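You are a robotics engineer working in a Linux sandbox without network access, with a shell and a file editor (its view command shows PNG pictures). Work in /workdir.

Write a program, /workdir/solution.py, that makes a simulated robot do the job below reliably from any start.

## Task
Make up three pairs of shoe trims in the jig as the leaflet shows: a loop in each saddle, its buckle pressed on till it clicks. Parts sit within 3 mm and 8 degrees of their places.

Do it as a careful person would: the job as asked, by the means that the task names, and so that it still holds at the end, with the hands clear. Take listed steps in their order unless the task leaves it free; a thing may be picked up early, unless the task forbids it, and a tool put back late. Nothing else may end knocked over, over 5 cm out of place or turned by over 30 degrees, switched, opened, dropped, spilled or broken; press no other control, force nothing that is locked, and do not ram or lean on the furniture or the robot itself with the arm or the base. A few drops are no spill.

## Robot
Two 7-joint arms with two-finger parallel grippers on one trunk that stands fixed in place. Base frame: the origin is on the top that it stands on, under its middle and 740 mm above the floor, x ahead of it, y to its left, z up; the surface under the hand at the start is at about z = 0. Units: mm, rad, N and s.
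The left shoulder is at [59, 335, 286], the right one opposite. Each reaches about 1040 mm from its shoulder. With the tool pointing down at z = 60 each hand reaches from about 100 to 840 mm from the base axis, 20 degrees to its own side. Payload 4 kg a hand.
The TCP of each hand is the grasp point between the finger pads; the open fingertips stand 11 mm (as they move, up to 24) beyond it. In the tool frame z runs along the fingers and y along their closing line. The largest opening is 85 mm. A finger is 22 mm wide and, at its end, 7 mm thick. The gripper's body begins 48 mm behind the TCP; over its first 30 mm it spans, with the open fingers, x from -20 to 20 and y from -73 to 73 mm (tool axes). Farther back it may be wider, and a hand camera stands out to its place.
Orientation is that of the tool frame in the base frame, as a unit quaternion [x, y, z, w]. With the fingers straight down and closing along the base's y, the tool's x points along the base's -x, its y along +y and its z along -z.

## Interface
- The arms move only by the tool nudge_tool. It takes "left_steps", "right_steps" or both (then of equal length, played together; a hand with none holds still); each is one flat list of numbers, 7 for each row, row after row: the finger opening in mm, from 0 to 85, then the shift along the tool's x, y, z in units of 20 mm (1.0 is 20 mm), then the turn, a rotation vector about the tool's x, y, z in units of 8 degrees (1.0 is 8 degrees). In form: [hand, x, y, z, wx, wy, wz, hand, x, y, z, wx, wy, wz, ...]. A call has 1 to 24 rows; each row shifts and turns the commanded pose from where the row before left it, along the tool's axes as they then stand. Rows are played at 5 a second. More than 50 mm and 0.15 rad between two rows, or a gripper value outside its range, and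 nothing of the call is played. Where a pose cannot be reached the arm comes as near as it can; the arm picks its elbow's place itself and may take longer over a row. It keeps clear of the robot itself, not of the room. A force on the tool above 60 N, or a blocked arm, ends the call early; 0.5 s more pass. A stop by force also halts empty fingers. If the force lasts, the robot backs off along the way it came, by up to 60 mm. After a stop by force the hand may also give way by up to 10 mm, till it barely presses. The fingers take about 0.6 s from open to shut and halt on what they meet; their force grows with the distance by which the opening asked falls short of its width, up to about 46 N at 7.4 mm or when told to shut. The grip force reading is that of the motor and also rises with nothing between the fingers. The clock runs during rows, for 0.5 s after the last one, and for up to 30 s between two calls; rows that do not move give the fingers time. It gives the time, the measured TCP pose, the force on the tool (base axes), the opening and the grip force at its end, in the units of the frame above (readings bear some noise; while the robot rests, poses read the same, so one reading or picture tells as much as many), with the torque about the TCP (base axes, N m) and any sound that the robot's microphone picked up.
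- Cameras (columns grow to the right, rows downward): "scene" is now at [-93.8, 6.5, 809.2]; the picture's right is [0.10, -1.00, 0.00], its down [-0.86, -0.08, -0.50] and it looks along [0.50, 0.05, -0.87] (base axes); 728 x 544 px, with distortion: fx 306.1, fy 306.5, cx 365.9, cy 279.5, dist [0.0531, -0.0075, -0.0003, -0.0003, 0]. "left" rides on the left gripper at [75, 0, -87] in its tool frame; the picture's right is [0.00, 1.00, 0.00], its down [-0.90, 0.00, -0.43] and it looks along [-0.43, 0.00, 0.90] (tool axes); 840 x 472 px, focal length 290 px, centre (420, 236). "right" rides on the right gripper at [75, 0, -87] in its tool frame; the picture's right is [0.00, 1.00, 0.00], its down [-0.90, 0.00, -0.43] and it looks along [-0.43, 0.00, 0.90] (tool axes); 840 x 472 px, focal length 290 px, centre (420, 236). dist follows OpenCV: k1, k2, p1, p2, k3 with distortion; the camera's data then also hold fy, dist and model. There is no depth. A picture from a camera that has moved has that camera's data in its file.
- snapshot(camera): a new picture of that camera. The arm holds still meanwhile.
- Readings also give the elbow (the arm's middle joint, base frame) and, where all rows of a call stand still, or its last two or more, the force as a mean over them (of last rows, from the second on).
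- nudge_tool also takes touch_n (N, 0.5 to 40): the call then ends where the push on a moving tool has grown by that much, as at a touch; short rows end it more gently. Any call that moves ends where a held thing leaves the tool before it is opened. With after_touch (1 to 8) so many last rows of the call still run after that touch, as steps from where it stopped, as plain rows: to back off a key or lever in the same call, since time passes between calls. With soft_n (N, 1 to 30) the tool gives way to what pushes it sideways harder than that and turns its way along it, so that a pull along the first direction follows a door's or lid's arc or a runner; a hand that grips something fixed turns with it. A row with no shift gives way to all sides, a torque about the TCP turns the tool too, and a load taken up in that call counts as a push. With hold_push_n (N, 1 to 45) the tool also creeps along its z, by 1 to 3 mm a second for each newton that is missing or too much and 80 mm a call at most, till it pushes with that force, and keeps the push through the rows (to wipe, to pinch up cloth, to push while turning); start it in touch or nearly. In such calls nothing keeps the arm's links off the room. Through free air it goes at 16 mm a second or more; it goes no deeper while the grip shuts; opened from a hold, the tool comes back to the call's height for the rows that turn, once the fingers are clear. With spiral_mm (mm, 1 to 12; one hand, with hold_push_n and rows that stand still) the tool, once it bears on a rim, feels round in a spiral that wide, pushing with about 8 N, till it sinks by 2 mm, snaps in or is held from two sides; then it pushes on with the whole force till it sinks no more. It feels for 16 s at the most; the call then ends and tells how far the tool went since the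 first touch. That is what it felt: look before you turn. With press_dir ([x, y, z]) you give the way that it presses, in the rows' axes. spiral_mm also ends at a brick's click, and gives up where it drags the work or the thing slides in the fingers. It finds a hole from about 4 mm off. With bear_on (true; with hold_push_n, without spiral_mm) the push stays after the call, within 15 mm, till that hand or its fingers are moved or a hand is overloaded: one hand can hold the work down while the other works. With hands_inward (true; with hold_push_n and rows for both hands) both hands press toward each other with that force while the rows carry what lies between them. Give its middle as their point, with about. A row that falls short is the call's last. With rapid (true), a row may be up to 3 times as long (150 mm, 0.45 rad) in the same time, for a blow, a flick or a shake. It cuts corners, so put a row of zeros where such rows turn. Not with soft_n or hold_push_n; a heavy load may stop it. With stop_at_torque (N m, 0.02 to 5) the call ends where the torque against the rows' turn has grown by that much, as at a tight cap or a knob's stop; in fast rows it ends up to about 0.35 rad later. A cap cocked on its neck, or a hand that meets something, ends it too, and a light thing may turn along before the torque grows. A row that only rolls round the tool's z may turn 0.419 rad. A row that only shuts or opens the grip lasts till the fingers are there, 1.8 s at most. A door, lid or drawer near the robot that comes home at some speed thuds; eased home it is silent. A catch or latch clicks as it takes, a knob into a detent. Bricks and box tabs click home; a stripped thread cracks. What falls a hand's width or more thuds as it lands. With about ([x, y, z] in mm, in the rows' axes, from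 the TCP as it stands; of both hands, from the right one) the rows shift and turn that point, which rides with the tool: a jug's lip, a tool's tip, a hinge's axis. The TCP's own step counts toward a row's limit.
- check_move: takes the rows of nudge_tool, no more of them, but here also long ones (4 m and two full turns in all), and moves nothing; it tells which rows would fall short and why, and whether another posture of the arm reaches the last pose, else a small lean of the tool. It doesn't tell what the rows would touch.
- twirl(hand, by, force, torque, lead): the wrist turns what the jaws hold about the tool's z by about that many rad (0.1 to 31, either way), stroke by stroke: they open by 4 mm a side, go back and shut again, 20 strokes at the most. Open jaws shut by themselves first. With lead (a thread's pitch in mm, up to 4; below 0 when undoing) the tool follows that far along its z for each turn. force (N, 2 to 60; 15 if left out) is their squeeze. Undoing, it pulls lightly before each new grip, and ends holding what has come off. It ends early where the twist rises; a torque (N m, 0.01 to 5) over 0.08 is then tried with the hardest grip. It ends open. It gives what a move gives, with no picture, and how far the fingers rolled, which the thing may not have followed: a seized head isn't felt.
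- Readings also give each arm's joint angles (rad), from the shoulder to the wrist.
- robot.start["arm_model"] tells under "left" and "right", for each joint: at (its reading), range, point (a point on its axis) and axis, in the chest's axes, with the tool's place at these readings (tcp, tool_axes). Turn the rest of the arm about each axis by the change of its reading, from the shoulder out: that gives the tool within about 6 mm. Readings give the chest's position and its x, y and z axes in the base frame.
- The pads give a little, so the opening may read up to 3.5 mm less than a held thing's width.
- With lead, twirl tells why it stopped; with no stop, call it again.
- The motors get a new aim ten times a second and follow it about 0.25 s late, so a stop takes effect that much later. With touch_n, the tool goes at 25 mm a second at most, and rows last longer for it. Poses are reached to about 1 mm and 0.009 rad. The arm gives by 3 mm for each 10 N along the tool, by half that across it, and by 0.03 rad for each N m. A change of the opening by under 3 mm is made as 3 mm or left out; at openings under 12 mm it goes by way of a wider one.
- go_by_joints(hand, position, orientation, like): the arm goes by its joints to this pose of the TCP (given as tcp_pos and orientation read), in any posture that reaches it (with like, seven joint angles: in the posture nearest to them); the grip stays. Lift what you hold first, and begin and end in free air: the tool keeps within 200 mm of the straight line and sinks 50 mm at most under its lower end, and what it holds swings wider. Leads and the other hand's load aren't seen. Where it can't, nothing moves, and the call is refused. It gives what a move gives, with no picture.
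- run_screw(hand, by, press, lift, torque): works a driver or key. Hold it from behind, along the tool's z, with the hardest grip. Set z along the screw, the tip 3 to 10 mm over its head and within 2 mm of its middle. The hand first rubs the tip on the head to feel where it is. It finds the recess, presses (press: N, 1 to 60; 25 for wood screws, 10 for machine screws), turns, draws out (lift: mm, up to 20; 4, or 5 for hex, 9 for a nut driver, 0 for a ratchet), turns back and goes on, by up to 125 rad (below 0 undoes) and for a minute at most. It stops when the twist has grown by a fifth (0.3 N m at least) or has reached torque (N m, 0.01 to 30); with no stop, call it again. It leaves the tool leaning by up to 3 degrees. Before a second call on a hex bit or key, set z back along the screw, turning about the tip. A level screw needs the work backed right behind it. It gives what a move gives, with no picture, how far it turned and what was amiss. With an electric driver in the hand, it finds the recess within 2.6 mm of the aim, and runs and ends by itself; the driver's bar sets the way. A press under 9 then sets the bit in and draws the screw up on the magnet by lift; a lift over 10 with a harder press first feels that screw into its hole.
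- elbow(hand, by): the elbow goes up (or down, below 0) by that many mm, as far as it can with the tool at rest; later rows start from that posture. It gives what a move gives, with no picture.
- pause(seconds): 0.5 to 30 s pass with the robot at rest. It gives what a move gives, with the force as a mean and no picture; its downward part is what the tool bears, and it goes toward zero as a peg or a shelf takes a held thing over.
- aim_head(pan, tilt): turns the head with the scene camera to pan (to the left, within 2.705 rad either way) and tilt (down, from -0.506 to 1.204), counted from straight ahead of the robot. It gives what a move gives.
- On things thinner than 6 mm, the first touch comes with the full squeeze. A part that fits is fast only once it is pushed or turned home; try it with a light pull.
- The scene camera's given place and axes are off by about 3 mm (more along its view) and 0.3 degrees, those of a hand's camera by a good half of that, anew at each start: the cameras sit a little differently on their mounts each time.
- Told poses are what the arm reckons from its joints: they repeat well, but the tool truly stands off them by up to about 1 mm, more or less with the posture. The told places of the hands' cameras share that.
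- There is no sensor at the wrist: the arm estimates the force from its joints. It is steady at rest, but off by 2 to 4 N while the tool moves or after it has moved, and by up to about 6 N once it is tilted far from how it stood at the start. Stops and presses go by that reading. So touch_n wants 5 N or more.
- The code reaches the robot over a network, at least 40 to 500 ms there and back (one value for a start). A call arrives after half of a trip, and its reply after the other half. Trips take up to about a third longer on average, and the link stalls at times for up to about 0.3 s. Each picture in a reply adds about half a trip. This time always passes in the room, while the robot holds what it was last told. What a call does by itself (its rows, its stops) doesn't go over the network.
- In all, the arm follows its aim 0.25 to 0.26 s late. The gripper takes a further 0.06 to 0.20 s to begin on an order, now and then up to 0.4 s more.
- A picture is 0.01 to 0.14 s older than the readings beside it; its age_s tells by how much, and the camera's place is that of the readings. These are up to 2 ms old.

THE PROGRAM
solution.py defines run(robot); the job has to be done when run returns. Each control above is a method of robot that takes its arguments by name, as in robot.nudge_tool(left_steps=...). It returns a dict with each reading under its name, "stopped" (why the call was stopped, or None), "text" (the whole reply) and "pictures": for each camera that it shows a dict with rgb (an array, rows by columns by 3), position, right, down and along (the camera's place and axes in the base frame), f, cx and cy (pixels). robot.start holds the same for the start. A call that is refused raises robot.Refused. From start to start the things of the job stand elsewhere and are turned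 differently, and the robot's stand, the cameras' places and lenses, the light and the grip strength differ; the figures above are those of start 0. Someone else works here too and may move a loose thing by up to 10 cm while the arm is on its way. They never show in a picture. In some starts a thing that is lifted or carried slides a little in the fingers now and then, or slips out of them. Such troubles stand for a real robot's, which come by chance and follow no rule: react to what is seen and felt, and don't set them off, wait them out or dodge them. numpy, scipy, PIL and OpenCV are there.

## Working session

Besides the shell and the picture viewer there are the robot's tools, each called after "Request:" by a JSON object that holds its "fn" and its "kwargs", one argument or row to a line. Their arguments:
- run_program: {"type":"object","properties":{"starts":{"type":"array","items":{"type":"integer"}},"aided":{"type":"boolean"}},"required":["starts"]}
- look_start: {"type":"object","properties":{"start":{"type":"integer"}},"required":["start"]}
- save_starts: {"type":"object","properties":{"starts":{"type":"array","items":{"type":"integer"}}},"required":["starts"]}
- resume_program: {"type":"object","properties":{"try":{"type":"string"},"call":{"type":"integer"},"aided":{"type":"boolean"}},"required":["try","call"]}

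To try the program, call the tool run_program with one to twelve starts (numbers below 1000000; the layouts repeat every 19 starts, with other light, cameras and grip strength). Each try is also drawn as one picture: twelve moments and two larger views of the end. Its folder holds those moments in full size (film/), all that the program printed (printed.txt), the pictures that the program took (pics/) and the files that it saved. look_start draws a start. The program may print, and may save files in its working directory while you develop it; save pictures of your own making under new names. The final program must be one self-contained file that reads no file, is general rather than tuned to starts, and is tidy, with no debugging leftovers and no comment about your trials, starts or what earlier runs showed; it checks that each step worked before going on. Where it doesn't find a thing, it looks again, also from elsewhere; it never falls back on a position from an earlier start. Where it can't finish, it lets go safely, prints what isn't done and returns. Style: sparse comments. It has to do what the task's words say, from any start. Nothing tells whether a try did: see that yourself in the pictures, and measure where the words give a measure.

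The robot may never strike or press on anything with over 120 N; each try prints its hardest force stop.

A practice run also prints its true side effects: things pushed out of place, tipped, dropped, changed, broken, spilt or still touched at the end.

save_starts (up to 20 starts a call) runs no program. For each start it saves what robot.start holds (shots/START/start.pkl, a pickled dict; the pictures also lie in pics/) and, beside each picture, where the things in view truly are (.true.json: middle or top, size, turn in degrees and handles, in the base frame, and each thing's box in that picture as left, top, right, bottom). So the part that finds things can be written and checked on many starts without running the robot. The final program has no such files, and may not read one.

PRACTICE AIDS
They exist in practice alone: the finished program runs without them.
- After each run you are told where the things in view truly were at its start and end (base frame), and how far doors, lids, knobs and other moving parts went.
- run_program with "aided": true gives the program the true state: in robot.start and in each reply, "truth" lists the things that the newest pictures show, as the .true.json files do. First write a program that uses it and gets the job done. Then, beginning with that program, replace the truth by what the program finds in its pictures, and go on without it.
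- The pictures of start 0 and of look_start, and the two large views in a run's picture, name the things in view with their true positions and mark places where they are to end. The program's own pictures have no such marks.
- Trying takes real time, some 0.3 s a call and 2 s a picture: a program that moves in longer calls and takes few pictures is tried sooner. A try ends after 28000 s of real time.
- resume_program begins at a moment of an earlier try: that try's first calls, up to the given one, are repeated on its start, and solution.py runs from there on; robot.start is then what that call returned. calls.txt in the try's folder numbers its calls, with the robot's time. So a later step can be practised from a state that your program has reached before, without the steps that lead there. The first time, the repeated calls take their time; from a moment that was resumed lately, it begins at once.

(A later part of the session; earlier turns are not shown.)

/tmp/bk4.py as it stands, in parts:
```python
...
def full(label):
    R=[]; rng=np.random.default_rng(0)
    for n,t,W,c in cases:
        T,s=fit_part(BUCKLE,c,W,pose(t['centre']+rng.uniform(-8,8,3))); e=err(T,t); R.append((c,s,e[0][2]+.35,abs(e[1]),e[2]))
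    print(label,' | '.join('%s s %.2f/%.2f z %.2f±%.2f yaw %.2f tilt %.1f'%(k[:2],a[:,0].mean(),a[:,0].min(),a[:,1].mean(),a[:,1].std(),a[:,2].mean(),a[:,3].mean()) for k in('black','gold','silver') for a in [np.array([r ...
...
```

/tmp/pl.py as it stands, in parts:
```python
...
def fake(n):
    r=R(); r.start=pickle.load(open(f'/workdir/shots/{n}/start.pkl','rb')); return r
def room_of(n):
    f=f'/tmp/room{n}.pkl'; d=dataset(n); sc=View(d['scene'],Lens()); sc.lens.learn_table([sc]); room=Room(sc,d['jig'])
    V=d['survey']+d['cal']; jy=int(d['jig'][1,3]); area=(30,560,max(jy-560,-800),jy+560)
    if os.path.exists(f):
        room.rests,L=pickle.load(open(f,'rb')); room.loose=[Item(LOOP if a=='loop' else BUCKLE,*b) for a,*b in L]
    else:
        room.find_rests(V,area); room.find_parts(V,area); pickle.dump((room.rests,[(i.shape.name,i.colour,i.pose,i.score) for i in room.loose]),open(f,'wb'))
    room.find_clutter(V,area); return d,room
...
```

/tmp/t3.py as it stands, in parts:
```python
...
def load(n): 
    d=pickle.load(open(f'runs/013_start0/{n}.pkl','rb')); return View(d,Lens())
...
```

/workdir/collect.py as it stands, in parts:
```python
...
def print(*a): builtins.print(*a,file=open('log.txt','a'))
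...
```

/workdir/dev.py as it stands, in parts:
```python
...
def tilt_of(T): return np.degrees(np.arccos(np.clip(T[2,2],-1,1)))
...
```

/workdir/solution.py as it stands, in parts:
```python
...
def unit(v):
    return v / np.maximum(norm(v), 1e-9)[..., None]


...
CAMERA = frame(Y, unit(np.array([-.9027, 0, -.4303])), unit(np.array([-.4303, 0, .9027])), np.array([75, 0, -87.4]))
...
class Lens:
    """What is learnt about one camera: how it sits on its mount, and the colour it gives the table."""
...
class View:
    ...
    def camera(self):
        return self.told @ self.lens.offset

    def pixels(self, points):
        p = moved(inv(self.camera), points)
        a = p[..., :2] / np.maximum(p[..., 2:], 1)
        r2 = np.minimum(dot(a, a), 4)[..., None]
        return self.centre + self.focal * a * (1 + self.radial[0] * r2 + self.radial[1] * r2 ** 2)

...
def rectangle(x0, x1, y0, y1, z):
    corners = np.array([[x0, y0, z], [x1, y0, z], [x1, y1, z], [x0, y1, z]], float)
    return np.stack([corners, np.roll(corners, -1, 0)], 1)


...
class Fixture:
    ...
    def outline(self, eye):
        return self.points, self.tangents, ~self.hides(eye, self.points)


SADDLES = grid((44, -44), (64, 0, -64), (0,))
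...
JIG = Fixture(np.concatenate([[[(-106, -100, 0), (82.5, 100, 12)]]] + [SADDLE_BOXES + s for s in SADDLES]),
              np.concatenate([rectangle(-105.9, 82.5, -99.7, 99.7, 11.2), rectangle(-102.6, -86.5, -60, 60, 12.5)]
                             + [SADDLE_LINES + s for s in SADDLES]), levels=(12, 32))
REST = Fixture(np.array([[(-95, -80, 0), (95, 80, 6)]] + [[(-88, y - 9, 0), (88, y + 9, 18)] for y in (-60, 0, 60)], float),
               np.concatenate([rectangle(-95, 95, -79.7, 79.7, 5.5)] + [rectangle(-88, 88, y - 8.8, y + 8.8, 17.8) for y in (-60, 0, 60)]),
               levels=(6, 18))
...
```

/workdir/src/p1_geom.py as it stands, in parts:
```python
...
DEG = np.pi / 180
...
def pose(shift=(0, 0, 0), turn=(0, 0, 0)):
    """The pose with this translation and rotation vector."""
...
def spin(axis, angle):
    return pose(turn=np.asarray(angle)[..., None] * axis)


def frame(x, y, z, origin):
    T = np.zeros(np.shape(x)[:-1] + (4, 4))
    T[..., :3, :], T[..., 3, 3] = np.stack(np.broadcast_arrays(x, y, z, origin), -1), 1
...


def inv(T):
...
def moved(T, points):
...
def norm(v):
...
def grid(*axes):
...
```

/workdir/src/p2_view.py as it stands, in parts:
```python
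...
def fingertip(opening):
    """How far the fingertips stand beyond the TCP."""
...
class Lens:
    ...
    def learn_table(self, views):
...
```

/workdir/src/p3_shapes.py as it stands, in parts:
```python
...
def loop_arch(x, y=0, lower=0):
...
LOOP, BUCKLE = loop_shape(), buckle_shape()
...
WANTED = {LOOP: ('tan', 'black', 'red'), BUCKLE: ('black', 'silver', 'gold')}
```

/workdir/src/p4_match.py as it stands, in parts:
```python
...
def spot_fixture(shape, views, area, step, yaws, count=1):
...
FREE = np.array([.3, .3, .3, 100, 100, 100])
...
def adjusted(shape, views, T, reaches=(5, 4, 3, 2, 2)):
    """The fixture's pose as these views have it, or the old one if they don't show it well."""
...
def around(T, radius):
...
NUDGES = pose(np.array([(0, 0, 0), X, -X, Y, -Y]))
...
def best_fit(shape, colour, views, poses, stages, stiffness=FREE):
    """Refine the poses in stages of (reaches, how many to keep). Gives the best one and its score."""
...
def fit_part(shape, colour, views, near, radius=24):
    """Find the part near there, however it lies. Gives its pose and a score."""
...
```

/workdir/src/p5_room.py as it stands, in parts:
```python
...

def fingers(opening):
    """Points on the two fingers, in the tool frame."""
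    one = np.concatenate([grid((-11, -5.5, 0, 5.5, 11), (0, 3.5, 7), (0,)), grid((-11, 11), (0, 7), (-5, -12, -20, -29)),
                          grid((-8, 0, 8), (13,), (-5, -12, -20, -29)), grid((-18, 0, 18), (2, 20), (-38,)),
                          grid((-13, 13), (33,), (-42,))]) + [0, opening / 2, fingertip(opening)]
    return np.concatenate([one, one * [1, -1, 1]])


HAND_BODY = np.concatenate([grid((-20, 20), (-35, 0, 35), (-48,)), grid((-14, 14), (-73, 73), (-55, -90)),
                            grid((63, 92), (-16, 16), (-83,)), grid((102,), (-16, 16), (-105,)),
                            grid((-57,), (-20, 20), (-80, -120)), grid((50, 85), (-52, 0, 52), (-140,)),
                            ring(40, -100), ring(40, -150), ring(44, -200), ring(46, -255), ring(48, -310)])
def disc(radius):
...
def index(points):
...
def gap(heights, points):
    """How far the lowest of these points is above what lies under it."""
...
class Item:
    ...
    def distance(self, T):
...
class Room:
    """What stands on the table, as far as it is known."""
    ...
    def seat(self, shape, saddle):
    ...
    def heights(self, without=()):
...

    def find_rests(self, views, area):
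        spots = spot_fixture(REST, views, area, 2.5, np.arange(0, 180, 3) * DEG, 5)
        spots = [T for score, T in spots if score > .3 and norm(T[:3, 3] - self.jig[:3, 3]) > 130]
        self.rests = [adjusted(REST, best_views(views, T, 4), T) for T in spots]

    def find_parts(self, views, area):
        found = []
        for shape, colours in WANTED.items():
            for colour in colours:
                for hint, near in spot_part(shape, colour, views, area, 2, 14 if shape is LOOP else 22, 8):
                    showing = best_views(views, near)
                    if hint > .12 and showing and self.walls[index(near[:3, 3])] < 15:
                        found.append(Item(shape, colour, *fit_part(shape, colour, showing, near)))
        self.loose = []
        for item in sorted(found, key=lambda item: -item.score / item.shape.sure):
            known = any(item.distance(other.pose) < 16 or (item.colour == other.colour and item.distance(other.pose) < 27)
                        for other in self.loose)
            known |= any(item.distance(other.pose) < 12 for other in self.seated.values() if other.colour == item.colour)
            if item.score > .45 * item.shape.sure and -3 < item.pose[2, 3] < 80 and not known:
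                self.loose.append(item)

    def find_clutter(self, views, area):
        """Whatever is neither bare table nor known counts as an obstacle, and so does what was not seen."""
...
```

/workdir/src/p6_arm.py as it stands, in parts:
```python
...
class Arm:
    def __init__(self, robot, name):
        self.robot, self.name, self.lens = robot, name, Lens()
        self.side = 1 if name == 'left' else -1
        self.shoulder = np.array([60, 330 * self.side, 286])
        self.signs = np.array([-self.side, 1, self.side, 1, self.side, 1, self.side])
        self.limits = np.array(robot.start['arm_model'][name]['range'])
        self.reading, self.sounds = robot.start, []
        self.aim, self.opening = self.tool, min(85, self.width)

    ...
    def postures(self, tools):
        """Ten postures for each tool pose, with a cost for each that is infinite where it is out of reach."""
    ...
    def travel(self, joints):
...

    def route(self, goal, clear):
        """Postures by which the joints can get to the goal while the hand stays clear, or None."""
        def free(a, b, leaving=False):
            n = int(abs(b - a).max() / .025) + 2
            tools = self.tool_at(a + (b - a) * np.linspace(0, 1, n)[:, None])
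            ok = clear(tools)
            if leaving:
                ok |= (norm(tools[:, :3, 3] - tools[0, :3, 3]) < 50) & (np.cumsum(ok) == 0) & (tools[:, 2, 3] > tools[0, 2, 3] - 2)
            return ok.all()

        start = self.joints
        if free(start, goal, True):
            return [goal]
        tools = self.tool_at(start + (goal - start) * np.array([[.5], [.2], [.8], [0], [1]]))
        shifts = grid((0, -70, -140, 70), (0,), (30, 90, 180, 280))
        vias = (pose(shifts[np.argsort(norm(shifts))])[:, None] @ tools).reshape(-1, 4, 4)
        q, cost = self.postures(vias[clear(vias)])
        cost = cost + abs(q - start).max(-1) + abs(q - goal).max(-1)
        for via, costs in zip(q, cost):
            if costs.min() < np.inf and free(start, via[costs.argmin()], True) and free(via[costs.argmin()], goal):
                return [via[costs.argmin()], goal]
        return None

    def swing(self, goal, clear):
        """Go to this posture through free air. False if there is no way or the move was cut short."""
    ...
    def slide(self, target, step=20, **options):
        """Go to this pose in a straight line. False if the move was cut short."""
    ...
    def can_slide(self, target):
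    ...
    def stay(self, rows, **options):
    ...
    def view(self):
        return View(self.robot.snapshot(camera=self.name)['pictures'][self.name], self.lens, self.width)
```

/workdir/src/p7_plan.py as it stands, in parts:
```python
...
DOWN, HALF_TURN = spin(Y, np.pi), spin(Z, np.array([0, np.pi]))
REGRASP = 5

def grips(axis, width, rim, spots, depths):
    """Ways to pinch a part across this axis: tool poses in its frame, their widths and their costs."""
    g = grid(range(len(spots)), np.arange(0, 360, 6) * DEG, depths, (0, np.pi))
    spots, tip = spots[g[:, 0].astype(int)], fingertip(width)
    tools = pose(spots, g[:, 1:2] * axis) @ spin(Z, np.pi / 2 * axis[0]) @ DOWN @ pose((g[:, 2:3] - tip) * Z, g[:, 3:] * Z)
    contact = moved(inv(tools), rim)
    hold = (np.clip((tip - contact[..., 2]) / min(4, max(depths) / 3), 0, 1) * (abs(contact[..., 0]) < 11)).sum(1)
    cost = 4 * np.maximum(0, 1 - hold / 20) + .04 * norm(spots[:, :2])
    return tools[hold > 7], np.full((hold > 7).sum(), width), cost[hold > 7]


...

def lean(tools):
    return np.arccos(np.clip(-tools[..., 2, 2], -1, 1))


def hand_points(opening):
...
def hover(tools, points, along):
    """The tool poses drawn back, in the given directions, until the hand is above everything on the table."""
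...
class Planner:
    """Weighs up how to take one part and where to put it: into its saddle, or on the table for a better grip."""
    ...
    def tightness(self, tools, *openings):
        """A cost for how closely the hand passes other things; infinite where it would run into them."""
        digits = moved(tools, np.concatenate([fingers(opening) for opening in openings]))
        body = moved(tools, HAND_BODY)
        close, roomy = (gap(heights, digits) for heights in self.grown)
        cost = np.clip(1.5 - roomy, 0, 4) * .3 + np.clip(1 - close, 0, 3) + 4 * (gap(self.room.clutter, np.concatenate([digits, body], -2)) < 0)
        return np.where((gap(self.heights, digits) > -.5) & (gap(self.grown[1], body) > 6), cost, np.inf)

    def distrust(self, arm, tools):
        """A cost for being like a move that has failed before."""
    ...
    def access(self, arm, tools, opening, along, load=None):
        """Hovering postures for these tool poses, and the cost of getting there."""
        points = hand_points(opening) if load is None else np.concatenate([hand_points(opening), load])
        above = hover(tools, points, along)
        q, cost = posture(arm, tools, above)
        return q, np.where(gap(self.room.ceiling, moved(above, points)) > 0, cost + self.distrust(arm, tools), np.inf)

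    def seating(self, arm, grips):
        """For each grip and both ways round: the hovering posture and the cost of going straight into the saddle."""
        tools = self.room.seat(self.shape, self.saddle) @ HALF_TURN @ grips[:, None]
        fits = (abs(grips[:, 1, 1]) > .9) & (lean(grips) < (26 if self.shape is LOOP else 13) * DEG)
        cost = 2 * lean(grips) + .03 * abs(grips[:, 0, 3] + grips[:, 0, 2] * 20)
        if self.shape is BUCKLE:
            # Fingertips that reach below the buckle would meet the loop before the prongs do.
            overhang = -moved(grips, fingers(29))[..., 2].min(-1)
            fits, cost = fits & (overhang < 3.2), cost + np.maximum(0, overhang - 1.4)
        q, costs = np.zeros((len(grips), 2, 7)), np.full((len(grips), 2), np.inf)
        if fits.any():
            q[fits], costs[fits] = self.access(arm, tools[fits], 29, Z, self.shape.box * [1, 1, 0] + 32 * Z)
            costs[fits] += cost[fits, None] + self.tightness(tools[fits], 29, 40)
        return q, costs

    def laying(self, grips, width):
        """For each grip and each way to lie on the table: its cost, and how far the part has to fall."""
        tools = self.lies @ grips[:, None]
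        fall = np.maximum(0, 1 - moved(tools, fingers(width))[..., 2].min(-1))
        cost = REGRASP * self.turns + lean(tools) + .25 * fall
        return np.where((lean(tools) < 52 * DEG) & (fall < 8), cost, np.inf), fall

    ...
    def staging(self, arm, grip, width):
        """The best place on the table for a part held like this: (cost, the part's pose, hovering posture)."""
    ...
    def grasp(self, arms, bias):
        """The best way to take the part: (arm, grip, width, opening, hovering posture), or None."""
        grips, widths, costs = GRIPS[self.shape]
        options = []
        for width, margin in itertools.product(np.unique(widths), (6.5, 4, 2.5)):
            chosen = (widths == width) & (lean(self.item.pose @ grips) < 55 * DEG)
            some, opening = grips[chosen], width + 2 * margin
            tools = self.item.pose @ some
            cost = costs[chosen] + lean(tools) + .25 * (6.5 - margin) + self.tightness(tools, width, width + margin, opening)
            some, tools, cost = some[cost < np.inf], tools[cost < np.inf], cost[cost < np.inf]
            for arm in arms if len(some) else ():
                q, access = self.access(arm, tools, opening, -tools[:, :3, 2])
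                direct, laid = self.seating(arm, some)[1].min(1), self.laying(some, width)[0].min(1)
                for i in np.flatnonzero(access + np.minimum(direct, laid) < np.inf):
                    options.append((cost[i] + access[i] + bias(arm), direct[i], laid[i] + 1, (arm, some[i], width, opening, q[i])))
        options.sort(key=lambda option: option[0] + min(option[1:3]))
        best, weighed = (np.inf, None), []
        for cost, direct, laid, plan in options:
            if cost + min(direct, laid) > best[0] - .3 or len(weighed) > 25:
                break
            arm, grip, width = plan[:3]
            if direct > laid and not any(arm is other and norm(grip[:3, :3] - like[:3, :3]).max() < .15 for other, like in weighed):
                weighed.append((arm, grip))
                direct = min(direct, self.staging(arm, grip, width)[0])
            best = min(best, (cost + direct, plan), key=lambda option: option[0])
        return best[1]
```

View /workdir/v/a.png

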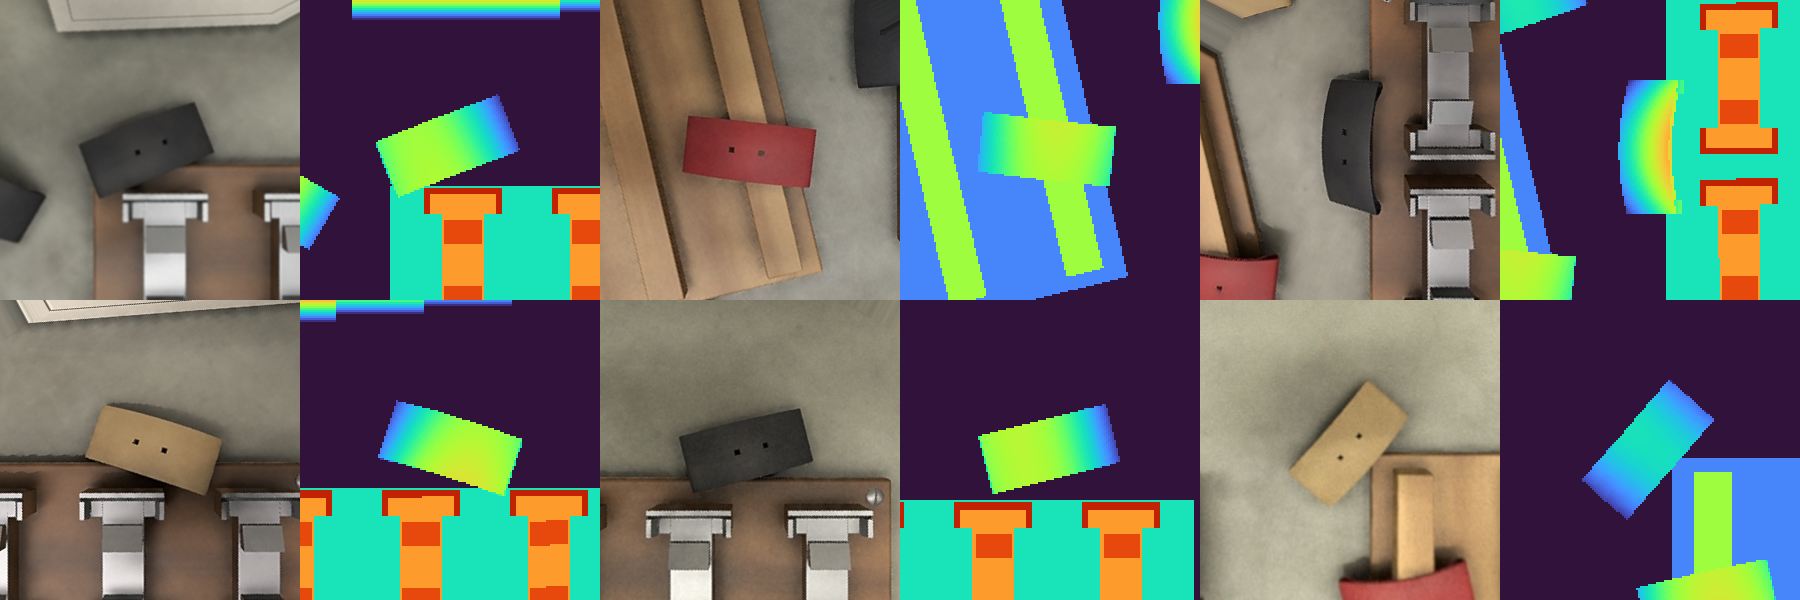

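```bash
cd /workdir; python - <<'E'
s=open('src/p7_plan.py').read()
a=s.index('def grips('); b=s.index('def lean')
s=s[:a]+'''def grips(axis, width, rim, spots, depths, skews):
    """Ways to pinch a part across this axis: tool poses in its frame, their widths and their costs."""
    g = grid(range(len(spots)), np.arange(0, 360, 6) * DEG, depths, (0, np.pi), np.array(skews) * DEG)
    spots, tip, skew = spots[g[:, 0].astype(int)], fingertip(width), g[:, 4]
    aside = width / 2 * np.sin(abs(skew))
    tools = (pose(spots, g[:, 1:2] * axis) @ spin(Z, np.pi / 2 * axis[0]) @ DOWN @ spin(X, skew)
             @ pose((g[:, 2] + aside - tip)[:, None] * Z, g[:, 3:4] * Z))
    contact = moved(inv(tools), rim)
    hold = (np.clip((tip - contact[..., 2] - aside[:, None]) / (max(depths) / 3), 0, 1) * (abs(contact[..., 0]) < 11)).sum(1)
    cost = 4 * np.maximum(0, 1 - hold / 20) + .04 * norm(spots[:, :2]) + 5 * abs(skew)
    return tools[hold > 7], np.full((hold > 7).sum(), width), cost[hold > 7]


GRIPS = {
    LOOP: [np.concatenate(column) for column in zip(
        grips(Y, 29, loop_arch(np.arange(-32, 33), 0, 1.4), loop_arch(np.array([0, 7, -7, 14, -14, 21, -21]), 0, 1.4),
              (3.5, 5.5, 7.8, 11), (0, 15, -15)),
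        grips(X, 65.6, grid((0,), range(-14, 15), (-3.4,)), grid((0,), (0, 6, -6), (-3.4,)), (1.7, 4, 7, 11), (0, 8, -8, 16, -16)))],
    BUCKLE: grips(Y, 29, grid(np.r_[-11:-5:.5, 5.5:11.5:.5], (0,), (.9,)), np.array([.9 * Z]), (2.1, 4, 6), (0, 12, -12)),
}


'''+s[b:]
s=s.replace('''        digits = moved(tools, np.concatenate([fingers(opening) for opening in openings]))
''','''        digits = moved(tools, np.concatenate([fingertips(opening) for opening in openings[:-1]] + [fingers(openings[-1])]))
''')
s=s.replace("np.clip(1.5 - roomy, 0, 4) * .3 + np.clip(1 - close, 0, 3) + 4 *",".6 * np.clip(1.2 - roomy, 0, 4) + 2.5 * np.clip(.8 - close, 0, 3) + 4 *")
s=s.replace('''        return q, np.where(gap(self.room.ceiling, moved(above, points)) > 0, cost + self.distrust(arm, tools), np.inf)''','''        cost = cost + self.distrust(arm, tools) + np.maximum(0, -arm.side * tools[..., 1, 3] - 80) / 100
        return q, np.where(gap(self.room.ceiling, moved(above, points)) > 0, cost, np.inf)''')
s=s.replace('''            some, tools, cost = some[cost < np.inf], tools[cost < np.inf], cost[cost < np.inf]
''','''            kept = np.argsort(cost)[:min(np.isfinite(cost).sum(), 900)]
            some, tools, cost = some[kept], tools[kept], cost[kept]
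''')
s=s.replace("overhang = -moved(grips, fingers(29))","overhang = -moved(grips, fingertips(29))").replace("moved(tools, fingers(width))","moved(tools, fingertips(width))")
s=s.replace("cost = 2 * lean(grips) + .03","cost = 2 * lean(grips) + 6 * abs(grips[:, 1, 2]) + .03")
open('src/p7_plan.py','w').write(s)
s=open('src/p5_room.py').read()
a=s.index('def fingers'); b=s.index('HAND_BODY')
s=s[:a]+'''def paired(points, opening):
    one = points + [0, opening / 2, fingertip(opening)]
    return np.concatenate([one, one * [1, -1, 1]])


def fingertips(opening):
    return paired(grid((-11, -5.5, 0, 5.5, 11), (0, 3.5, 7), (0,)), opening)


def fingers(opening):
    """Points on the two fingers, in the tool frame."""
    shaft = np.concatenate([grid((-11, 11), (0, 7), (-5, -12, -20, -29)), grid((-8, 0, 8), (13,), (-5, -12, -20, -29)),
                            grid((-18, 0, 18), (2, 20), (-38,)), grid((-13, 13), (33,), (-42,))])
    return np.concatenate([fingertips(opening), paired(shaft, opening)])


'''+s[b:]
open('src/p5_room.py','w').write(s)
E
sed -i "s/out.append(f'false.*; continue/continue/" /tmp/pl.py
python /tmp/pl.py 0 1 3 4 7 8 > /tmp/o1.txt 2>&1 & python /tmp/pl.py 9 11 12 13 16 17 18 > /tmp/o2.txt 2>&1; wait; cat /tmp/o1.txt /tmp/o2.txt
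```

```text
0 3s 14 
   loop [374.0, 234.0, 15.0] t17 left w29 m4.0 lean 31/12 tight 0.0 
1 4s 13 
   loop [208.0, 238.0, 9.0] t13 left w29 m2.5 lean 20/18 tight 0.7 
   loop [206.0, 37.0, 18.0] t0 right w66 m6.5 lean 0/0 tight 0.3 stage 6.3 [140.  20.   6.] t0
   loop [353.0, 213.0, 12.0] t153 left w66 m6.5 lean 32/120 tight 0.0 stage 12.0 [360. -60.  15.] t90
   loop [167.0, 132.0, 6.0] t178 right w66 m6.5 lean 40/138 tight 0.0 stage 12.6 [360. -60.  15.] t90
3 4s 15 
4 4s 14 
   loop [224.0, 382.0, 16.0] t11 right w66 m6.5 lean 5/18 tight 0.0 stage 8.2 [140.  60.  12.] t0
   loop [321.0, 404.0, 16.0] t10 left w66 m6.5 lean 10/0 tight 0.0 stage 7.2 [140.  60.   8.] t0
7 3s 15 
8 2s 13 
   loop [469.0, 400.0, 12.0] t30 left w29 m6.5 lean 27/0 tight 4.0 
   NONE loop [413.0, 171.0, 12.0] 11
9 4s 16 
   loop [375.0, 357.0, 15.0] t18 left w29 m6.5 lean 1/18 tight 3.2 
   loop [399.0, 262.0, 12.0] t13 left w66 m6.5 lean 6/12 tight 0.3 stage 7.9 [480. 260.  11.] t0
   loop [131.0, 253.0, 6.0] t0 right w29 m6.5 lean 15/18 tight 0.1 stage 7.1 [ 380. -100.    6.] t0
   loop [264.0, 174.0, 6.0] t0 left w66 m2.5 lean 0/0 tight 0.0 stage 6.6 [400. -20.   6.] t0
   loop [369.0, 119.0, 12.0] t12 left w29 m2.5 lean 1/12 tight 2.4 
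   buckle [82.0, -209.0, 23.0] t0 left w29 m6.5 lean 18/18 tight 0.0 stage 7.7 [ 380. -100.    7.] t0
11 4s 15 
   loop [176.0, 125.0, 6.0] t0 left w29 m4.0 lean 7/6 tight 0.0 
   loop [303.0, 298.0, 18.0] t26 left w66 m6.5 lean 2/24 tight 0.0 stage 8.9 [480. 460.  13.] t0
   loop [385.0, 149.0, 14.0] t8 left w29 m6.5 lean 2/12 tight 0.0 stage 7.4 [480. 460.   7.] t0
12 3s 15 
   loop [420.0, -77.0, 12.0] t12 left w29 m2.5 lean 16/16 tight 2.6 
   loop [245.0, 76.0, 11.0] t21 left w66 m6.5 lean 27/6 tight 0.7 stage 6.5 [140. -20.   7.] t0
13 3s 14 
   loop [134.0, -398.0, 6.0] t0 right w29 m6.5 lean 36/36 tight 0.1 stage 6.9 [ 420. -460.    6.] t0
   buckle [202.0, -455.0, 23.0] t0 right w29 m6.5 lean 12/12 tight 0.0 stage 6.8 [ 420. -460.    6.] t0
   loop [319.0, -190.0, 13.0] t35 left w29 m2.5 lean 34/0 tight 7.7 
   loop [413.0, -313.0, 13.0] t12 right w66 m4.0 lean 11/6 tight 7.9 stage 6.5 [ 420. -460.    7.] t0
   NONE loop [254.0, -120.0, 16.0] 6
16 4s 15 
   loop [355.0, 362.0, 6.0] t0 left w29 m4.0 lean 8/6 tight 2.2 
   loop [278.0, 333.0, 15.0] t6 left w66 m6.5 lean 10/6 tight 0.0 stage 7.4 [440. 300.  10.] t0
   loop [196.0, 268.0, 16.0] t7 right w66 m2.5 lean 3/6 tight 0.5 stage 7.6 [ 300. -140.   10.] t0
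   buckle [94.0, -241.0, 23.0] t0 left w29 m6.5 lean 12/12 tight 0.0 stage 7.4 [ 380. -100.    6.] t0
17 3s 15 
   loop [220.0, 290.0, 15.0] t5 right w66 m6.5 lean 5/0 tight 0.0 stage 7.0 [140.  60.   8.] t0
   loop [415.0, -14.0, 13.0] t34 left w66 m6.5 lean 16/18 tight 0.0 stage 8.1 [440.  20.  12.] t0
18 3s 13 
   loop [250.0, 477.0, 6.0] t0 left w29 m6.5 lean 6/6 tight 4.0 
   loop [427.0, 322.0, 6.0] t0 left w29 m2.5 lean 12/12 tight 2.4 
   loop [347.0, -10.0, 12.0] t12 right w29 m4.0 lean 1/12 tight 2.2 
   NONE buckle [285.0, -149.0, 23.0] 0
   loop [376.0, 212.0, 13.0] t31 left w66 m6.5 lean 31/0 tight 0.0 stage 6.6 [140.  60.   6.] t0
```

```bash
cd /workdir; cat > /tmp/a.py <<'E'
__name__='x'; exec(open('/tmp/pl.py').read())
for n,c in((8,(413,171)),(13,(254,-120)),(13,(319,-190)),(13,(413,-313))):
    d,room=room_of(n); it=min(room.loose,key=lambda i:norm(i.pose[:2,3]-c)); r=fake(n); arms=[Arm(r,'left'),Arm(r,'right')]
    P=Planner(room,arms,it,4,[]); G,W,C=GRIPS[LOOP]; print(n,c,it.pose[:3,3],tilt_of(it.pose),moved(it.pose,LOOP.skin)[:,2].min(),gap(P.heights,moved(it.pose,LOOP.skin)))
    for w in(29,65.6):
      for m in(4,2.5):
        ch=(W==w)&(lean(it.pose@G)<55*DEG); T=it.pose@G[ch]; t=P.tightness(T,w,w+m,w+2*m); ok=t<np.inf
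        g=gap(P.heights,moved(T,np.concatenate([fingertips(w),fingers(w+2*m)]))); b=gap(P.grown[1],moved(T,HAND_BODY))
        print('  ',w,m,ok.sum(),t.min().round(1),'gap',g.max().round(1),'body',b[g.argmax()].round(),[(np.isfinite(P.access(a,T[ok],w+2*m,-T[ok][:,:3,2])[1])).sum() for a in arms] if ok.any() else '', np.isfinite(P.laying(G[ch][ok],w)[0].min(1)).sum() if ok.any() else '')
E
python /tmp/a.py
```

```text
8 (413, 171) [414.68 171.11  11.2 ] 11.403307500985848 -1.5403318721521764 -1.5403318721521764
   29 4 0 inf gap -2.0 body -32.0  
   29 2.5 0 inf gap -2.6 body -42.0  
   65.6 4 0 inf gap -1.2 body 6.0  
   65.6 2.5 0 inf gap -1.2 body 6.0  
13 (254, -120) [ 253.84 -118.42   13.38] 5.5224277395502925 3.973687663151029 -3.0625475870964287
   29 4 0 inf gap -2.3 body 47.0  
   29 2.5 0 inf gap -2.3 body 47.0  
   65.6 4 0 inf gap -2.7 body 47.0  
   65.6 2.5 0 inf gap -0.7 body 50.0  
13 (319, -190) [ 320.15 -190.8    11.98] 34.21357896036765 -1.5902530487434756 -2.722867880394787
   29 4 0 inf gap -0.9 body 31.0  
   29 2.5 4 7.7 gap -0.3 body 31.0 [np.int64(4), np.int64(4)] 4
   65.6 4 0 inf gap -0.5 body 28.0  
   65.6 2.5 0 inf gap -0.5 body 28.0  
13 (413, -313) [ 413.79 -313.22   12.81] 12.530107164627639 -0.7771656890265746 -0.7771656890265746
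   29 4 0 inf gap -5.0 body 4.0  
   29 2.5 0 inf gap -6.5 body 14.0  
   65.6 4 6 3.0 gap 0.6 body 32.0 [np.int64(4), np.int64(6)] 2
   65.6 2.5 6 3.0 gap 0.6 body 32.0 [np.int64(4), np.int64(6)] 2
```

```bash
cd /workdir; python - <<'E'
s=open('src/p7_plan.py').read()
s=s.replace("(1.7, 4, 7, 11)","(1, 2, 4, 7, 11)")
s=s.replace('''        close, roomy = (gap(heights, digits) for heights in self.grown)
        cost = .6 * np.clip(1.2 - roomy, 0, 4) + 2.5 * np.clip(.8 - close, 0, 3) + 4 * (gap(self.room.clutter, np.concatenate([digits, body], -2)) < 0)
        return np.where((gap(self.heights, digits) > -.5) & (gap(self.grown[1], body) > 6), cost, np.inf)
''','''        exact, close, roomy = (gap(heights, digits) for heights in (self.heights, *self.grown))
        cost = .6 * np.clip(1.2 - roomy, 0, 4) + 2.5 * np.clip(.6 - close, 0, 3) + 4 * np.maximum(0, -exact)
        cost += 4 * (np.minimum(gap(self.room.clutter, digits), gap(self.room.clutter, body)) < 0)
        return np.where((exact > -2.5) & (gap(self.grown[1], body) > 4), cost, np.inf)
''')
open('src/p7_plan.py','w').write(s)
s=open('src/p5_room.py').read()
s=s.replace('''    def find_rests''','''    def settle(self, item):
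        """A part can't lie inside what it lies on: raise it if its fit says so."""
        under = cv2.erode(self.heights(self.loose), disc(2))
        item.pose = pose(Z * np.clip(-.3 - gap(under, moved(item.pose, item.shape.skin)), 0, 3)) @ item.pose

    def find_rests''')
s=s.replace('''                self.loose.append(item)
''','''                self.loose.append(item)
                self.settle(item)
''')
open('src/p5_room.py','w').write(s)
E
cat > src/p8_job.py <<'E'


# ---------------------------------------------------------------- the job

class Job:
    def __init__(self, robot):
        self.robot = robot
        self.arms = [Arm(robot, 'left'), Arm(robot, 'right')]
        self.active, self.room = None, None
        self.failures, self.doubts, self.stale = [], [], True

    # ---- getting about

    def clear(self, arm):
        points = np.concatenate([hand_points(arm.opening), arm.load])
        return lambda tools: gap(self.room.ceiling, moved(tools, points)) > 0

    def reach(self, arm, tools, cost):
        """Go to the cheapest of these tool poses that can be reached."""
        q, costs = arm.postures(tools)
        costs = costs + .5 * arm.travel(q) + np.where(self.clear(arm)(tools), cost, np.inf)[:, None]
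        for _ in range(8):
            i, j = np.unravel_index(costs.argmin(), costs.shape)
            if costs[i, j] == np.inf:
                break
            if arm.swing(q[i, j], self.clear(arm)):
                return True
            costs = costs + 3 * np.exp(-norm(q - q[i, j]) ** 2)
        return False

    def park(self, arm):
        places = pose(grid((210, 300), (590 * arm.side,), (300,)))[:, None] @ spin(Z, np.arange(0, 360, 30) * DEG) @ DOWN
        return self.reach(arm, places.reshape(-1, 4, 4), 0)

    def use(self, arm):
        if arm is not self.active:
            self.park(next(other for other in self.arms if other is not arm))
        self.active = arm
        return arm

    def nearer(self, point):
        return self.arms[0 if point[1] > self.room.jig[1, 3] / 2 else 1]

    # ---- looking

    def look(self, arm, target, distance, seen=(), twist=0):
        """A picture of the target, from a direction unlike those of the views already seen. None if there is no way."""
        g = grid(np.array([0, 14, 28, 40]) * DEG, np.arange(0, 360, 30) * DEG, np.arange(0, 360, 30) * DEG, (1, 1.3))
        g = g[(g[:, 0] > 0) | (g[:, 1] == 0)]
        rays = pose(target) @ spin(Z, g[:, 1]) @ spin(Y, np.pi - g[:, 0]) @ spin(Z, g[:, 2]) @ pose(-Z * distance * g[:, 3:])
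        tools = rays @ spin(X, -14 * DEG) @ inv(CAMERA)
        cost = .7 * lean(tools) + g[:, 0] + 5 * (g[:, 3] - 1)
        for view in seen:
            apart = np.arccos(np.clip(rays[:, :3, 2] @ unit(target - view.camera[:3, 3]), -1, 1))
            cost += 4 * np.exp(-apart / (20 * DEG)) + twist * np.maximum(0, rays[:, :3, 0] @ view.camera[:3, 0]) ** 2
        sight = target + (rays[:, None, :3, 3] - target) * np.linspace(.3, 1, 15)[:, None]
        cost[gap(self.room.ceiling, sight + 45 * Z) < 0] = np.inf
        return arm.view() if self.reach(self.use(arm), tools, cost) else None

    def looks(self, arm, target, distance, count, seen=(), twist=0):
        views = list(seen)
        for _ in range(count):
            view = self.look(arm, target, distance, views, twist)
            views += [view] if view else []
        return views

    def find_jig(self):
        picture = self.robot.start['pictures']['scene']
        for pan in (None, 0, .5, -.5):
            if pan is not None:
                self.robot.aim_head(pan=pan, tilt=1.05)
                picture = self.robot.snapshot(camera='scene')['pictures']['scene']
            scene = View(picture, Lens())
            scene.lens.learn_table([scene])
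            (score, jig), = spot_fixture(JIG, [scene], (60, 600, -650, 650), 2, np.arange(-45, 46, 3) * DEG)
            if score > .36:
                self.room = Room(scene, jig)
                return True
        return False

    def calibrate(self, arm):
        """Learn how the hand's camera sits, from views of the jig."""
        views, jig = [], self.room.jig
        for count in (4, 2, 2):
            views = self.looks(arm, jig[:3, 3] + 25 * Z, 210, count, views, twist=2)
            if len(views) < 3:
                continue
            arm.lens.offset = np.eye(4)
            yaws = np.arctan2(jig[1, 0], jig[0, 0]) + np.arange(-4, 5) * DEG
            found, score = calibrate(arm.lens, views, spot_fixture(JIG, views, around(jig, 150), 1.5, yaws)[0][1])
            if score > .5:
                self.room.jig = found
                return views
        raise Stuck(f'the {arm.name} hand camera could not make out the jig')

    def survey(self):
        """Look over the table round the jig and note all that lies there. Each round looks from other places."""
        middle, rounds = int(self.room.jig[1, 3]), len(self.doubts)
        shift, height = ((0, 320), (60, 270), (-70, 270))[rounds % 3]
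        area, views = (20, 580, max(middle - 560, -800), min(middle + 560, 800)), []
        spots = grid((150, 380), middle + shift + np.arange(-400, 401, 200), (10,))
        for arm in sorted(self.arms, key=lambda arm: arm is not self.active):
            own = [] if arm.lens.table is not None else self.calibrate(arm)
            todo = [spot for spot in spots if self.nearer(spot) is arm]
            while todo:
                todo.sort(key=lambda spot: -norm(spot - arm.tool[:3, 3]))
                own += self.looks(arm, todo.pop(), height, 1)
            if arm.lens.table is None:
                arm.lens.learn_table(own)
            views += own
        self.room.find_rests(views, area)
        self.room.find_parts(views, area)
        self.room.find_clutter(views, area)
        self.stale = False

    def inspect(self, arm, item):
        """Look at the part closely until its pose is certain. Gives the views, or None if it isn't there."""
        shape, views, score = item.shape, [], 0
        for count in (2, 1, 1):
            views = self.looks(arm, item.pose[:3, 3], 185, count, views)
            if len(views) > 1:
                T, score = fit_part(shape, item.colour, views, item.pose)
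                if score < .3 * shape.sure or (score > shape.sure and (shape is LOOP or T[2, 2] > .99)):
                    break
        if score < .72 * shape.sure:
            return None
        self.room.jig = adjusted(JIG, views, self.room.jig)
        self.room.rests = [adjusted(REST, views, rest) for rest in self.room.rests]
        item.pose, item.score = T, score
        self.room.settle(item)
        return views

    def held(self, arm, item, grip):
        """Look at the part in the hand. Gives the view and the grip as seen, which is None if the hand is empty."""
        view, shape = arm.view(), item.shape
        if arm.width < 15:
            return view, None
        slides = grid((0, 4, -4, 9, -9), (0,), (0, 4, -4))
        starts = arm.tool @ pose(Z * 22) @ (pose(slides)[:, None] @ spin(Y, np.array([0, 12, -12]) * DEG)).reshape(-1, 4, 4)
        starts = starts @ pose(Z * -22) @ inv(grip)
        square = abs(grip[1, 1]) > .99
        kept, kept_score = best_fit(shape, item.colour, [view], starts[:1], (((3, 2, 2), 1),), PLANAR)
        T, score = best_fit(shape, item.colour, [view], starts, (((6, 4, 3), 6), ((3, 2, 2), 1)), PINCHED if square else FREE)
        return view, inv(T if score > max(1.15 * kept_score, .4 * shape.sure) else kept) @ arm.tool

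    # ---- handling

    def fail(self, arm, tool):
        self.failures.append((arm.name, tool))
        return False

    def withdraw(self, arm, along):
        points = np.concatenate([hand_points(arm.opening), arm.load])
        return arm.slide(hover(arm.aim, points, along), step=12)

    def release(self, arm, opening):
        arm.grip(min(85, opening))
        arm.load = arm.load[:0]
        self.withdraw(arm, -arm.aim[:3, 2])

    def pick(self, item, saddle):
        """Take the part up. Gives (arm, grip, width), or None."""
        def plan(arms):
            return Planner(self.room, self.arms, item, saddle, self.failures).grasp(arms, lambda arm: .6 * (arm is not self.active))

        arm = (plan(self.arms) or [self.nearer(item.pose[:3, 3])])[0]
        views = self.inspect(arm, item)
        if views is None:
            self.doubts.append(item)
            self.stale = True
            return None
        chosen = plan(self.arms)
        if chosen and chosen[0] is not arm:
            arm = chosen[0]
            views = self.inspect(arm, item)
            chosen = views and plan([arm])
        if not chosen:
            self.doubts.append(item)
            return None
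        _, grip, width, opening, q = chosen
        tool = item.pose @ grip
        self.use(arm).grip(opening)
        if not arm.swing(q, self.clear(arm)) or not arm.can_slide(tool):
            return self.fail(arm, tool)
        T, score = best_fit(item.shape, item.colour, [arm.view()], item.pose @ NUDGES, (((4, 3, 2, 2), 1),), PLANAR)
        if score < .4 * item.shape.sure or item.distance(T) > 3.5:
            return self.fail(arm, tool)
        arm.slide(tool @ pose(-Z * 25), touch_n=15)
        arm.slide(tool, step=3, touch_n=6)
        if norm(arm.tool[:3, 3] - tool[:3, 3]) > 3:
            self.withdraw(arm, -tool[:3, 2])
            return self.fail(arm, tool)
        grip = inv(item.pose) @ arm.tool
        arm.grip(0)
        if not width - 6 < arm.width < width + 2:
            self.release(arm, opening)
            return self.fail(arm, tool)
        arm.load = moved(inv(grip), item.shape.box)
        self.withdraw(arm, unit(Z - tool[:3, 2]))
        return arm, grip, width

    def lower(self, arm, tool):
        """Bring the hand down to this pose until it touches. Gives how far above it the hand stands then."""
        arm.slide(pose(Z * 14) @ tool, step=10, touch_n=15)
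        arm.slide(pose(Z * -3) @ tool, step=2, touch_n=6)
        return arm.tool[2, 3] - tool[2, 3]

    def lay_aside(self, arm, item, grip, width, planner):
        """Put the part on bare table, to be taken again in a better way."""
        for _ in range(5):
            cost, place, q = planner.staging(arm, grip, width)
            if cost == np.inf:
                break
            tool = place @ grip
            if arm.swing(q, self.clear(arm)) and arm.can_slide(tool):
                if self.lower(arm, tool) < 7 or arm.width < 15:
                    self.stale |= arm.width < 15
                    item.pose = place
                    return self.release(arm, width + 12)
                self.withdraw(arm, Z)
            self.fail(arm, tool)
        self.put_back(arm, item, grip, width)

    def put_back(self, arm, item, grip, width):
        tool = item.pose @ grip
        above = hover(tool, np.concatenate([hand_points(arm.opening), arm.load]), Z)
        if not self.reach(arm, above[None], 0):
            tool = pose(-Z * (moved(arm.tool, arm.load)[:, 2].min())) @ arm.tool
            self.stale = True
        self.lower(arm, tool)
        self.release(arm, width + 8)
        self.fail(arm, tool)

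    def aim(self, arm, item, grip, saddle):
        """From above the saddle: the grip as it now is, and the tool pose that seats the part."""
        view, grip = self.held(arm, item, grip)
        if grip is None:
            return None, None
        self.room.jig = adjusted(JIG, [view], self.room.jig)
        tools = self.room.seat(item.shape, saddle) @ HALF_TURN @ grip
        return grip, tools[(tools[:, :3, 0] @ arm.tool[:3, 0]).argmax()]

    def press(self, arm):
        """Press harder and harder until the buckle clicks."""
        arm.sounds.clear()
        down = (-arm.tool[2, :3]).tolist()
        for force in (12, 19, 26, 33, 39, 45):
            arm.stay(6, hold_push_n=force, press_dir=down)
            if arm.clicked():
                break
        arm.stay(6, hold_push_n=2, press_dir=down)
        arm.aim = arm.tool
        return arm.clicked()

    def deliver(self, arm, item, grip, width, saddle):
        """Put the held part into its saddle if the grip allows that, else on the table. True once it is seated."""
        planner = Planner(self.room, self.arms, item, saddle, self.failures)
        _, grip = self.held(arm, item, grip)
        for offset in SEARCH:
            if grip is None:
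                break
            (q,), (cost,) = planner.seating(arm, grip[None])
            if cost.min() > 2 * REGRASP:
                break
            if not arm.swing(q[cost.argmin()], self.clear(arm)):
                self.fail(arm, self.room.seat(item.shape, saddle) @ HALF_TURN[cost.argmin()] @ grip)
                continue
            grip, tool = self.aim(arm, item, grip, saddle)
            if grip is None or planner.seating(arm, grip[None])[1].min() > 2 * REGRASP:
                break
            if not arm.can_slide(tool):
                self.fail(arm, tool)
                continue
            height = self.lower(arm, pose(offset @ self.room.jig[:3, :3].T) @ tool)
            if height < 1.5 if item.shape is LOOP else height < 2.4 and self.press(arm):
                self.release(arm, 40)
                item.pose = self.room.seat(item.shape, saddle)
                return True
            self.withdraw(arm, Z)
        if grip is None or arm.width < 15:
            arm.load, self.stale = arm.load[:0], True
            arm.grip(40)
        else:
            self.lay_aside(arm, item, grip, width, planner)
        return False

    def choose(self, shape, colour):
        def promise(item):
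            doubts = sum(other.shape is shape and item.distance(other.pose) < 20 for other in self.doubts)
            return min(item.score / shape.sure, 1) + .002 * item.pose[2, 3] - .2 * doubts

        for _ in range(3):
            if self.stale:
                self.survey()
            items = [item for item in self.room.loose if item.shape is shape and item.colour == colour and promise(item) > .2]
            if items:
                return max(items, key=promise)
            self.doubts.append(Item(None, colour, np.eye(4)))
            self.stale = True
        return None

    def fill(self, shape, saddle):
        for _ in range(12):
            item = self.choose(shape, WANTED[shape][saddle % 3])
            if item is None:
                return
            taken = self.pick(item, saddle)
            if taken and self.deliver(taken[0], item, *taken[1:], saddle):
                self.room.loose.remove(item)
                self.room.seated[shape, saddle] = item
                return

    def work(self):
        if not self.find_jig():
            raise Stuck('the jig was not found')
        for shape in (LOOP, BUCKLE):
            for saddle in range(len(SADDLES)):
                self.fill(shape, saddle)
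        for arm in self.arms:
            self.park(arm)


SEARCH = np.array([(0, 0, 0), (0, 0, 0), (1.4, 0, 0), (-1.4, 0, 0), (0, 1.4, 0), (0, -1.4, 0)])


class Stuck(Exception):
    pass


def run(robot):
    job = Job(robot)
    job.work()
E
python - <<'E'
s=open('/workdir/src/p4_match.py').read()
s=s.replace("FREE = ","PLANAR = np.array([.3, .3, 1e9, 1e12, 1e12, 100])\nPINCHED = np.array([.3, .3, .3, 1e12, 100, 100])\nFREE = ")
open('/workdir/src/p4_match.py','w').write(s)
s=open('/workdir/src/p6_arm.py').read()
s=s.replace("self.reading, self.sounds = robot.start, []","self.reading, self.sounds, self.load = robot.start, [], np.zeros((0, 3))")
s=s.replace('''    def route(''','''    def clicked(self):
        return any('snap' in sound or 'click' in sound for sound in self.sounds)

    def route(''')
open('/workdir/src/p6_arm.py','w').write(s)
E
cat > devtail.py <<'E'


import builtins, pickle, time, traceback
from PIL import Image, ImageDraw
np.set_printoptions(precision=1, suppress=True, linewidth=250)
def log(*a): builtins.print(*a, file=open('log.txt', 'a'))
def P(T): return 'None' if T is None else '%s y%.1f t%.1f' % (T[:3, 3], np.degrees(np.arctan2(T[1, 0], T[0, 0])), np.degrees(np.arccos(np.clip(T[2, 2], -1, 1))))
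def Gs(G):
    if G is None: return 'None'
    I = inv(G); return 'part-in-tool %s pitch %.1f roll %.1f' % (I[:3, 3], np.degrees(np.arctan2(I[0, 2], -I[2, 2])), np.degrees(np.arcsin(I[1, 2])))
class Proxy:
    def __init__(s, r): s.r = r; s.start = r.start; s.Refused = r.Refused; s.n = 0; s.t = 0; s.truth = None
    def __getattr__(s, k):
        def f(**kw):
            s.n += 1
            try: out = getattr(s.r, k)(**kw)
            except s.r.Refused as e:
                log('   REFUSED', s.n, k, np.array(kw.get('position', 0)), str(e)[:160]); raise
            s.t = out.get('time', s.t)
            if k == 'snapshot': s.truth = out.get('truth')
            if k == 'check_move':
                if 'fall short' in out['text']: log('   SHORT', s.n, out['text'][:200])
            elif out.get('heard') or (out.get('stopped') and 'touch' not in str(out['stopped'])): log('   #%d' % s.n, k, 'stopped:', str(out.get('stopped'))[:150], 'heard:', out.get('heard'))
            return out
        return f
DUMP = []
def hook(cls, name, after):
    f = getattr(cls, name)
    def g(self, *a, **k):
        r = f(self, *a, **k); after(self, r, *a); return r
    setattr(cls, name, g)
def crop(v, shape, T, txt, r=80):
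    u = v.pixels(T[None, :3, 3])[0].astype(int)
    im = Image.fromarray(v.rgb).crop((u[0] - r, u[1] - r, u[0] + r, u[1] + r)).resize((4 * r, 4 * r), Image.BICUBIC); d = ImageDraw.Draw(im)
    Q, _, vis = shape.outline(moved(inv(T), v.camera[None, :3, 3]))
    for a, b in (v.pixels(moved(T, Q))[vis] - u + r + .5) * 2: d.rectangle([a - .5, b - .5, a + .5, b + .5], fill=(0, 255, 0))
    d.text((2, 2), txt, fill=(255, 255, 0)); im.save('c%04d_%s.png' % (R.n, txt.split()[0]))
def truth_of(T):
    ts = [t for t in R.truth or () if t['name'] in ('slotted loop', 'pronged buckle')]
    if not ts: return ''
    t = min(ts, key=lambda t: norm(T[:3, 3] - t['centre'])); return 'err %s %.1f tilt %s' % (T[:3, 3] - t['centre'], (np.degrees(np.arctan2(T[1, 0], T[0, 0])) - t['yaw'] + 90) % 180 - 90, t['tilt'])
def h_held(job, r, arm, item, grip):
    v, G = r; log('  #%d held w%.1f' % (R.n, arm.width), Gs(G), '| was', Gs(grip), truth_of(arm.tool @ inv(G)) if G is not None else '')
    if G is not None: crop(v, item.shape, arm.tool @ inv(G), 'held')
    DUMP.append(dict(n=R.n, rgb=v.rgb, told=v.told, focal=v.focal, centre=v.centre, opening=v.opening, offset=v.lens.offset, table=v.lens.table, tool=arm.tool, grip=grip, G=G, shape=item.shape.name, colour=item.colour, jig=job.room.jig, truth=R.truth))
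hook(Job, 'held', h_held)
hook(Job, 'survey', lambda job, r: log('#%d t%.0f SURVEY' % (R.n, R.t), len(job.room.rests), 'rests;', '; '.join('%s %s %.2f %s' % (i.colour, i.shape.name[0], i.score, i.pose[:3, 3].round().astype(int)) for i in job.room.loose)))
hook(Job, 'choose', lambda job, r, shape, colour: log('#%d t%.0f choose' % (R.n, R.t), colour, shape.name, r and P(r.pose)))
hook(Job, 'inspect', lambda job, r, arm, item: log('  #%d inspect' % R.n, arm.name, r and '%d views %.2f %s %s' % (len(r), item.score, P(item.pose), truth_of(item.pose))))
hook(Job, 'pick', lambda job, r, *a: log('  #%d pick' % R.n, r and '%s w%.0f lean %.0f' % (r[0].name, r[2], lean(a[0].pose @ r[1]) / DEG)))
hook(Job, 'fail', lambda job, r, arm, tool: log('  #%d FAIL' % R.n, traceback.extract_stack()[-3].name, traceback.extract_stack()[-3].lineno, arm.name, P(tool), 'at', arm.tool[:3, 3], 'w', arm.width))
hook(Job, 'lower', lambda job, r, arm, tool: log('  #%d lower h %.1f' % (R.n, r), P(tool), 'off', (arm.tool - tool)[:2, 3], 'F', arm.reading[arm.name + '_ft_force']))
hook(Job, 'press', lambda job, r, arm: log('  #%d press' % R.n, r, 'z %.1f' % arm.tool[2, 3]))
hook(Job, 'lay_aside', lambda job, r, arm, item, *a: log('  #%d laid' % R.n, P(item.pose)))
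hook(Job, 'deliver', lambda job, r, *a: log('  #%d deliver' % R.n, r))
_run = run
def run(robot):
    global R
    R = Proxy(robot); t0 = time.time()
    try: _run(R)
    except Exception: log(traceback.format_exc()); builtins.print(traceback.format_exc()[-300:])
    log('END calls %d time %.0f real %.0f' % (R.n, R.t, time.time() - t0))
    pickle.dump(DUMP, open('held.pkl', 'wb'))
E
cat > mk.sh <<'E'
cd /workdir; if [ "$1" = final ]; then cat src/p[1-9]*.py > solution.py; else cat src/p[1-9]*.py devtail.py > solution.py; fi; python -c "import ast;ast.parse(open('solution.py').read())"; wc -l solution.py
E
sh mk.sh
```

```text
1351 solution.py
```

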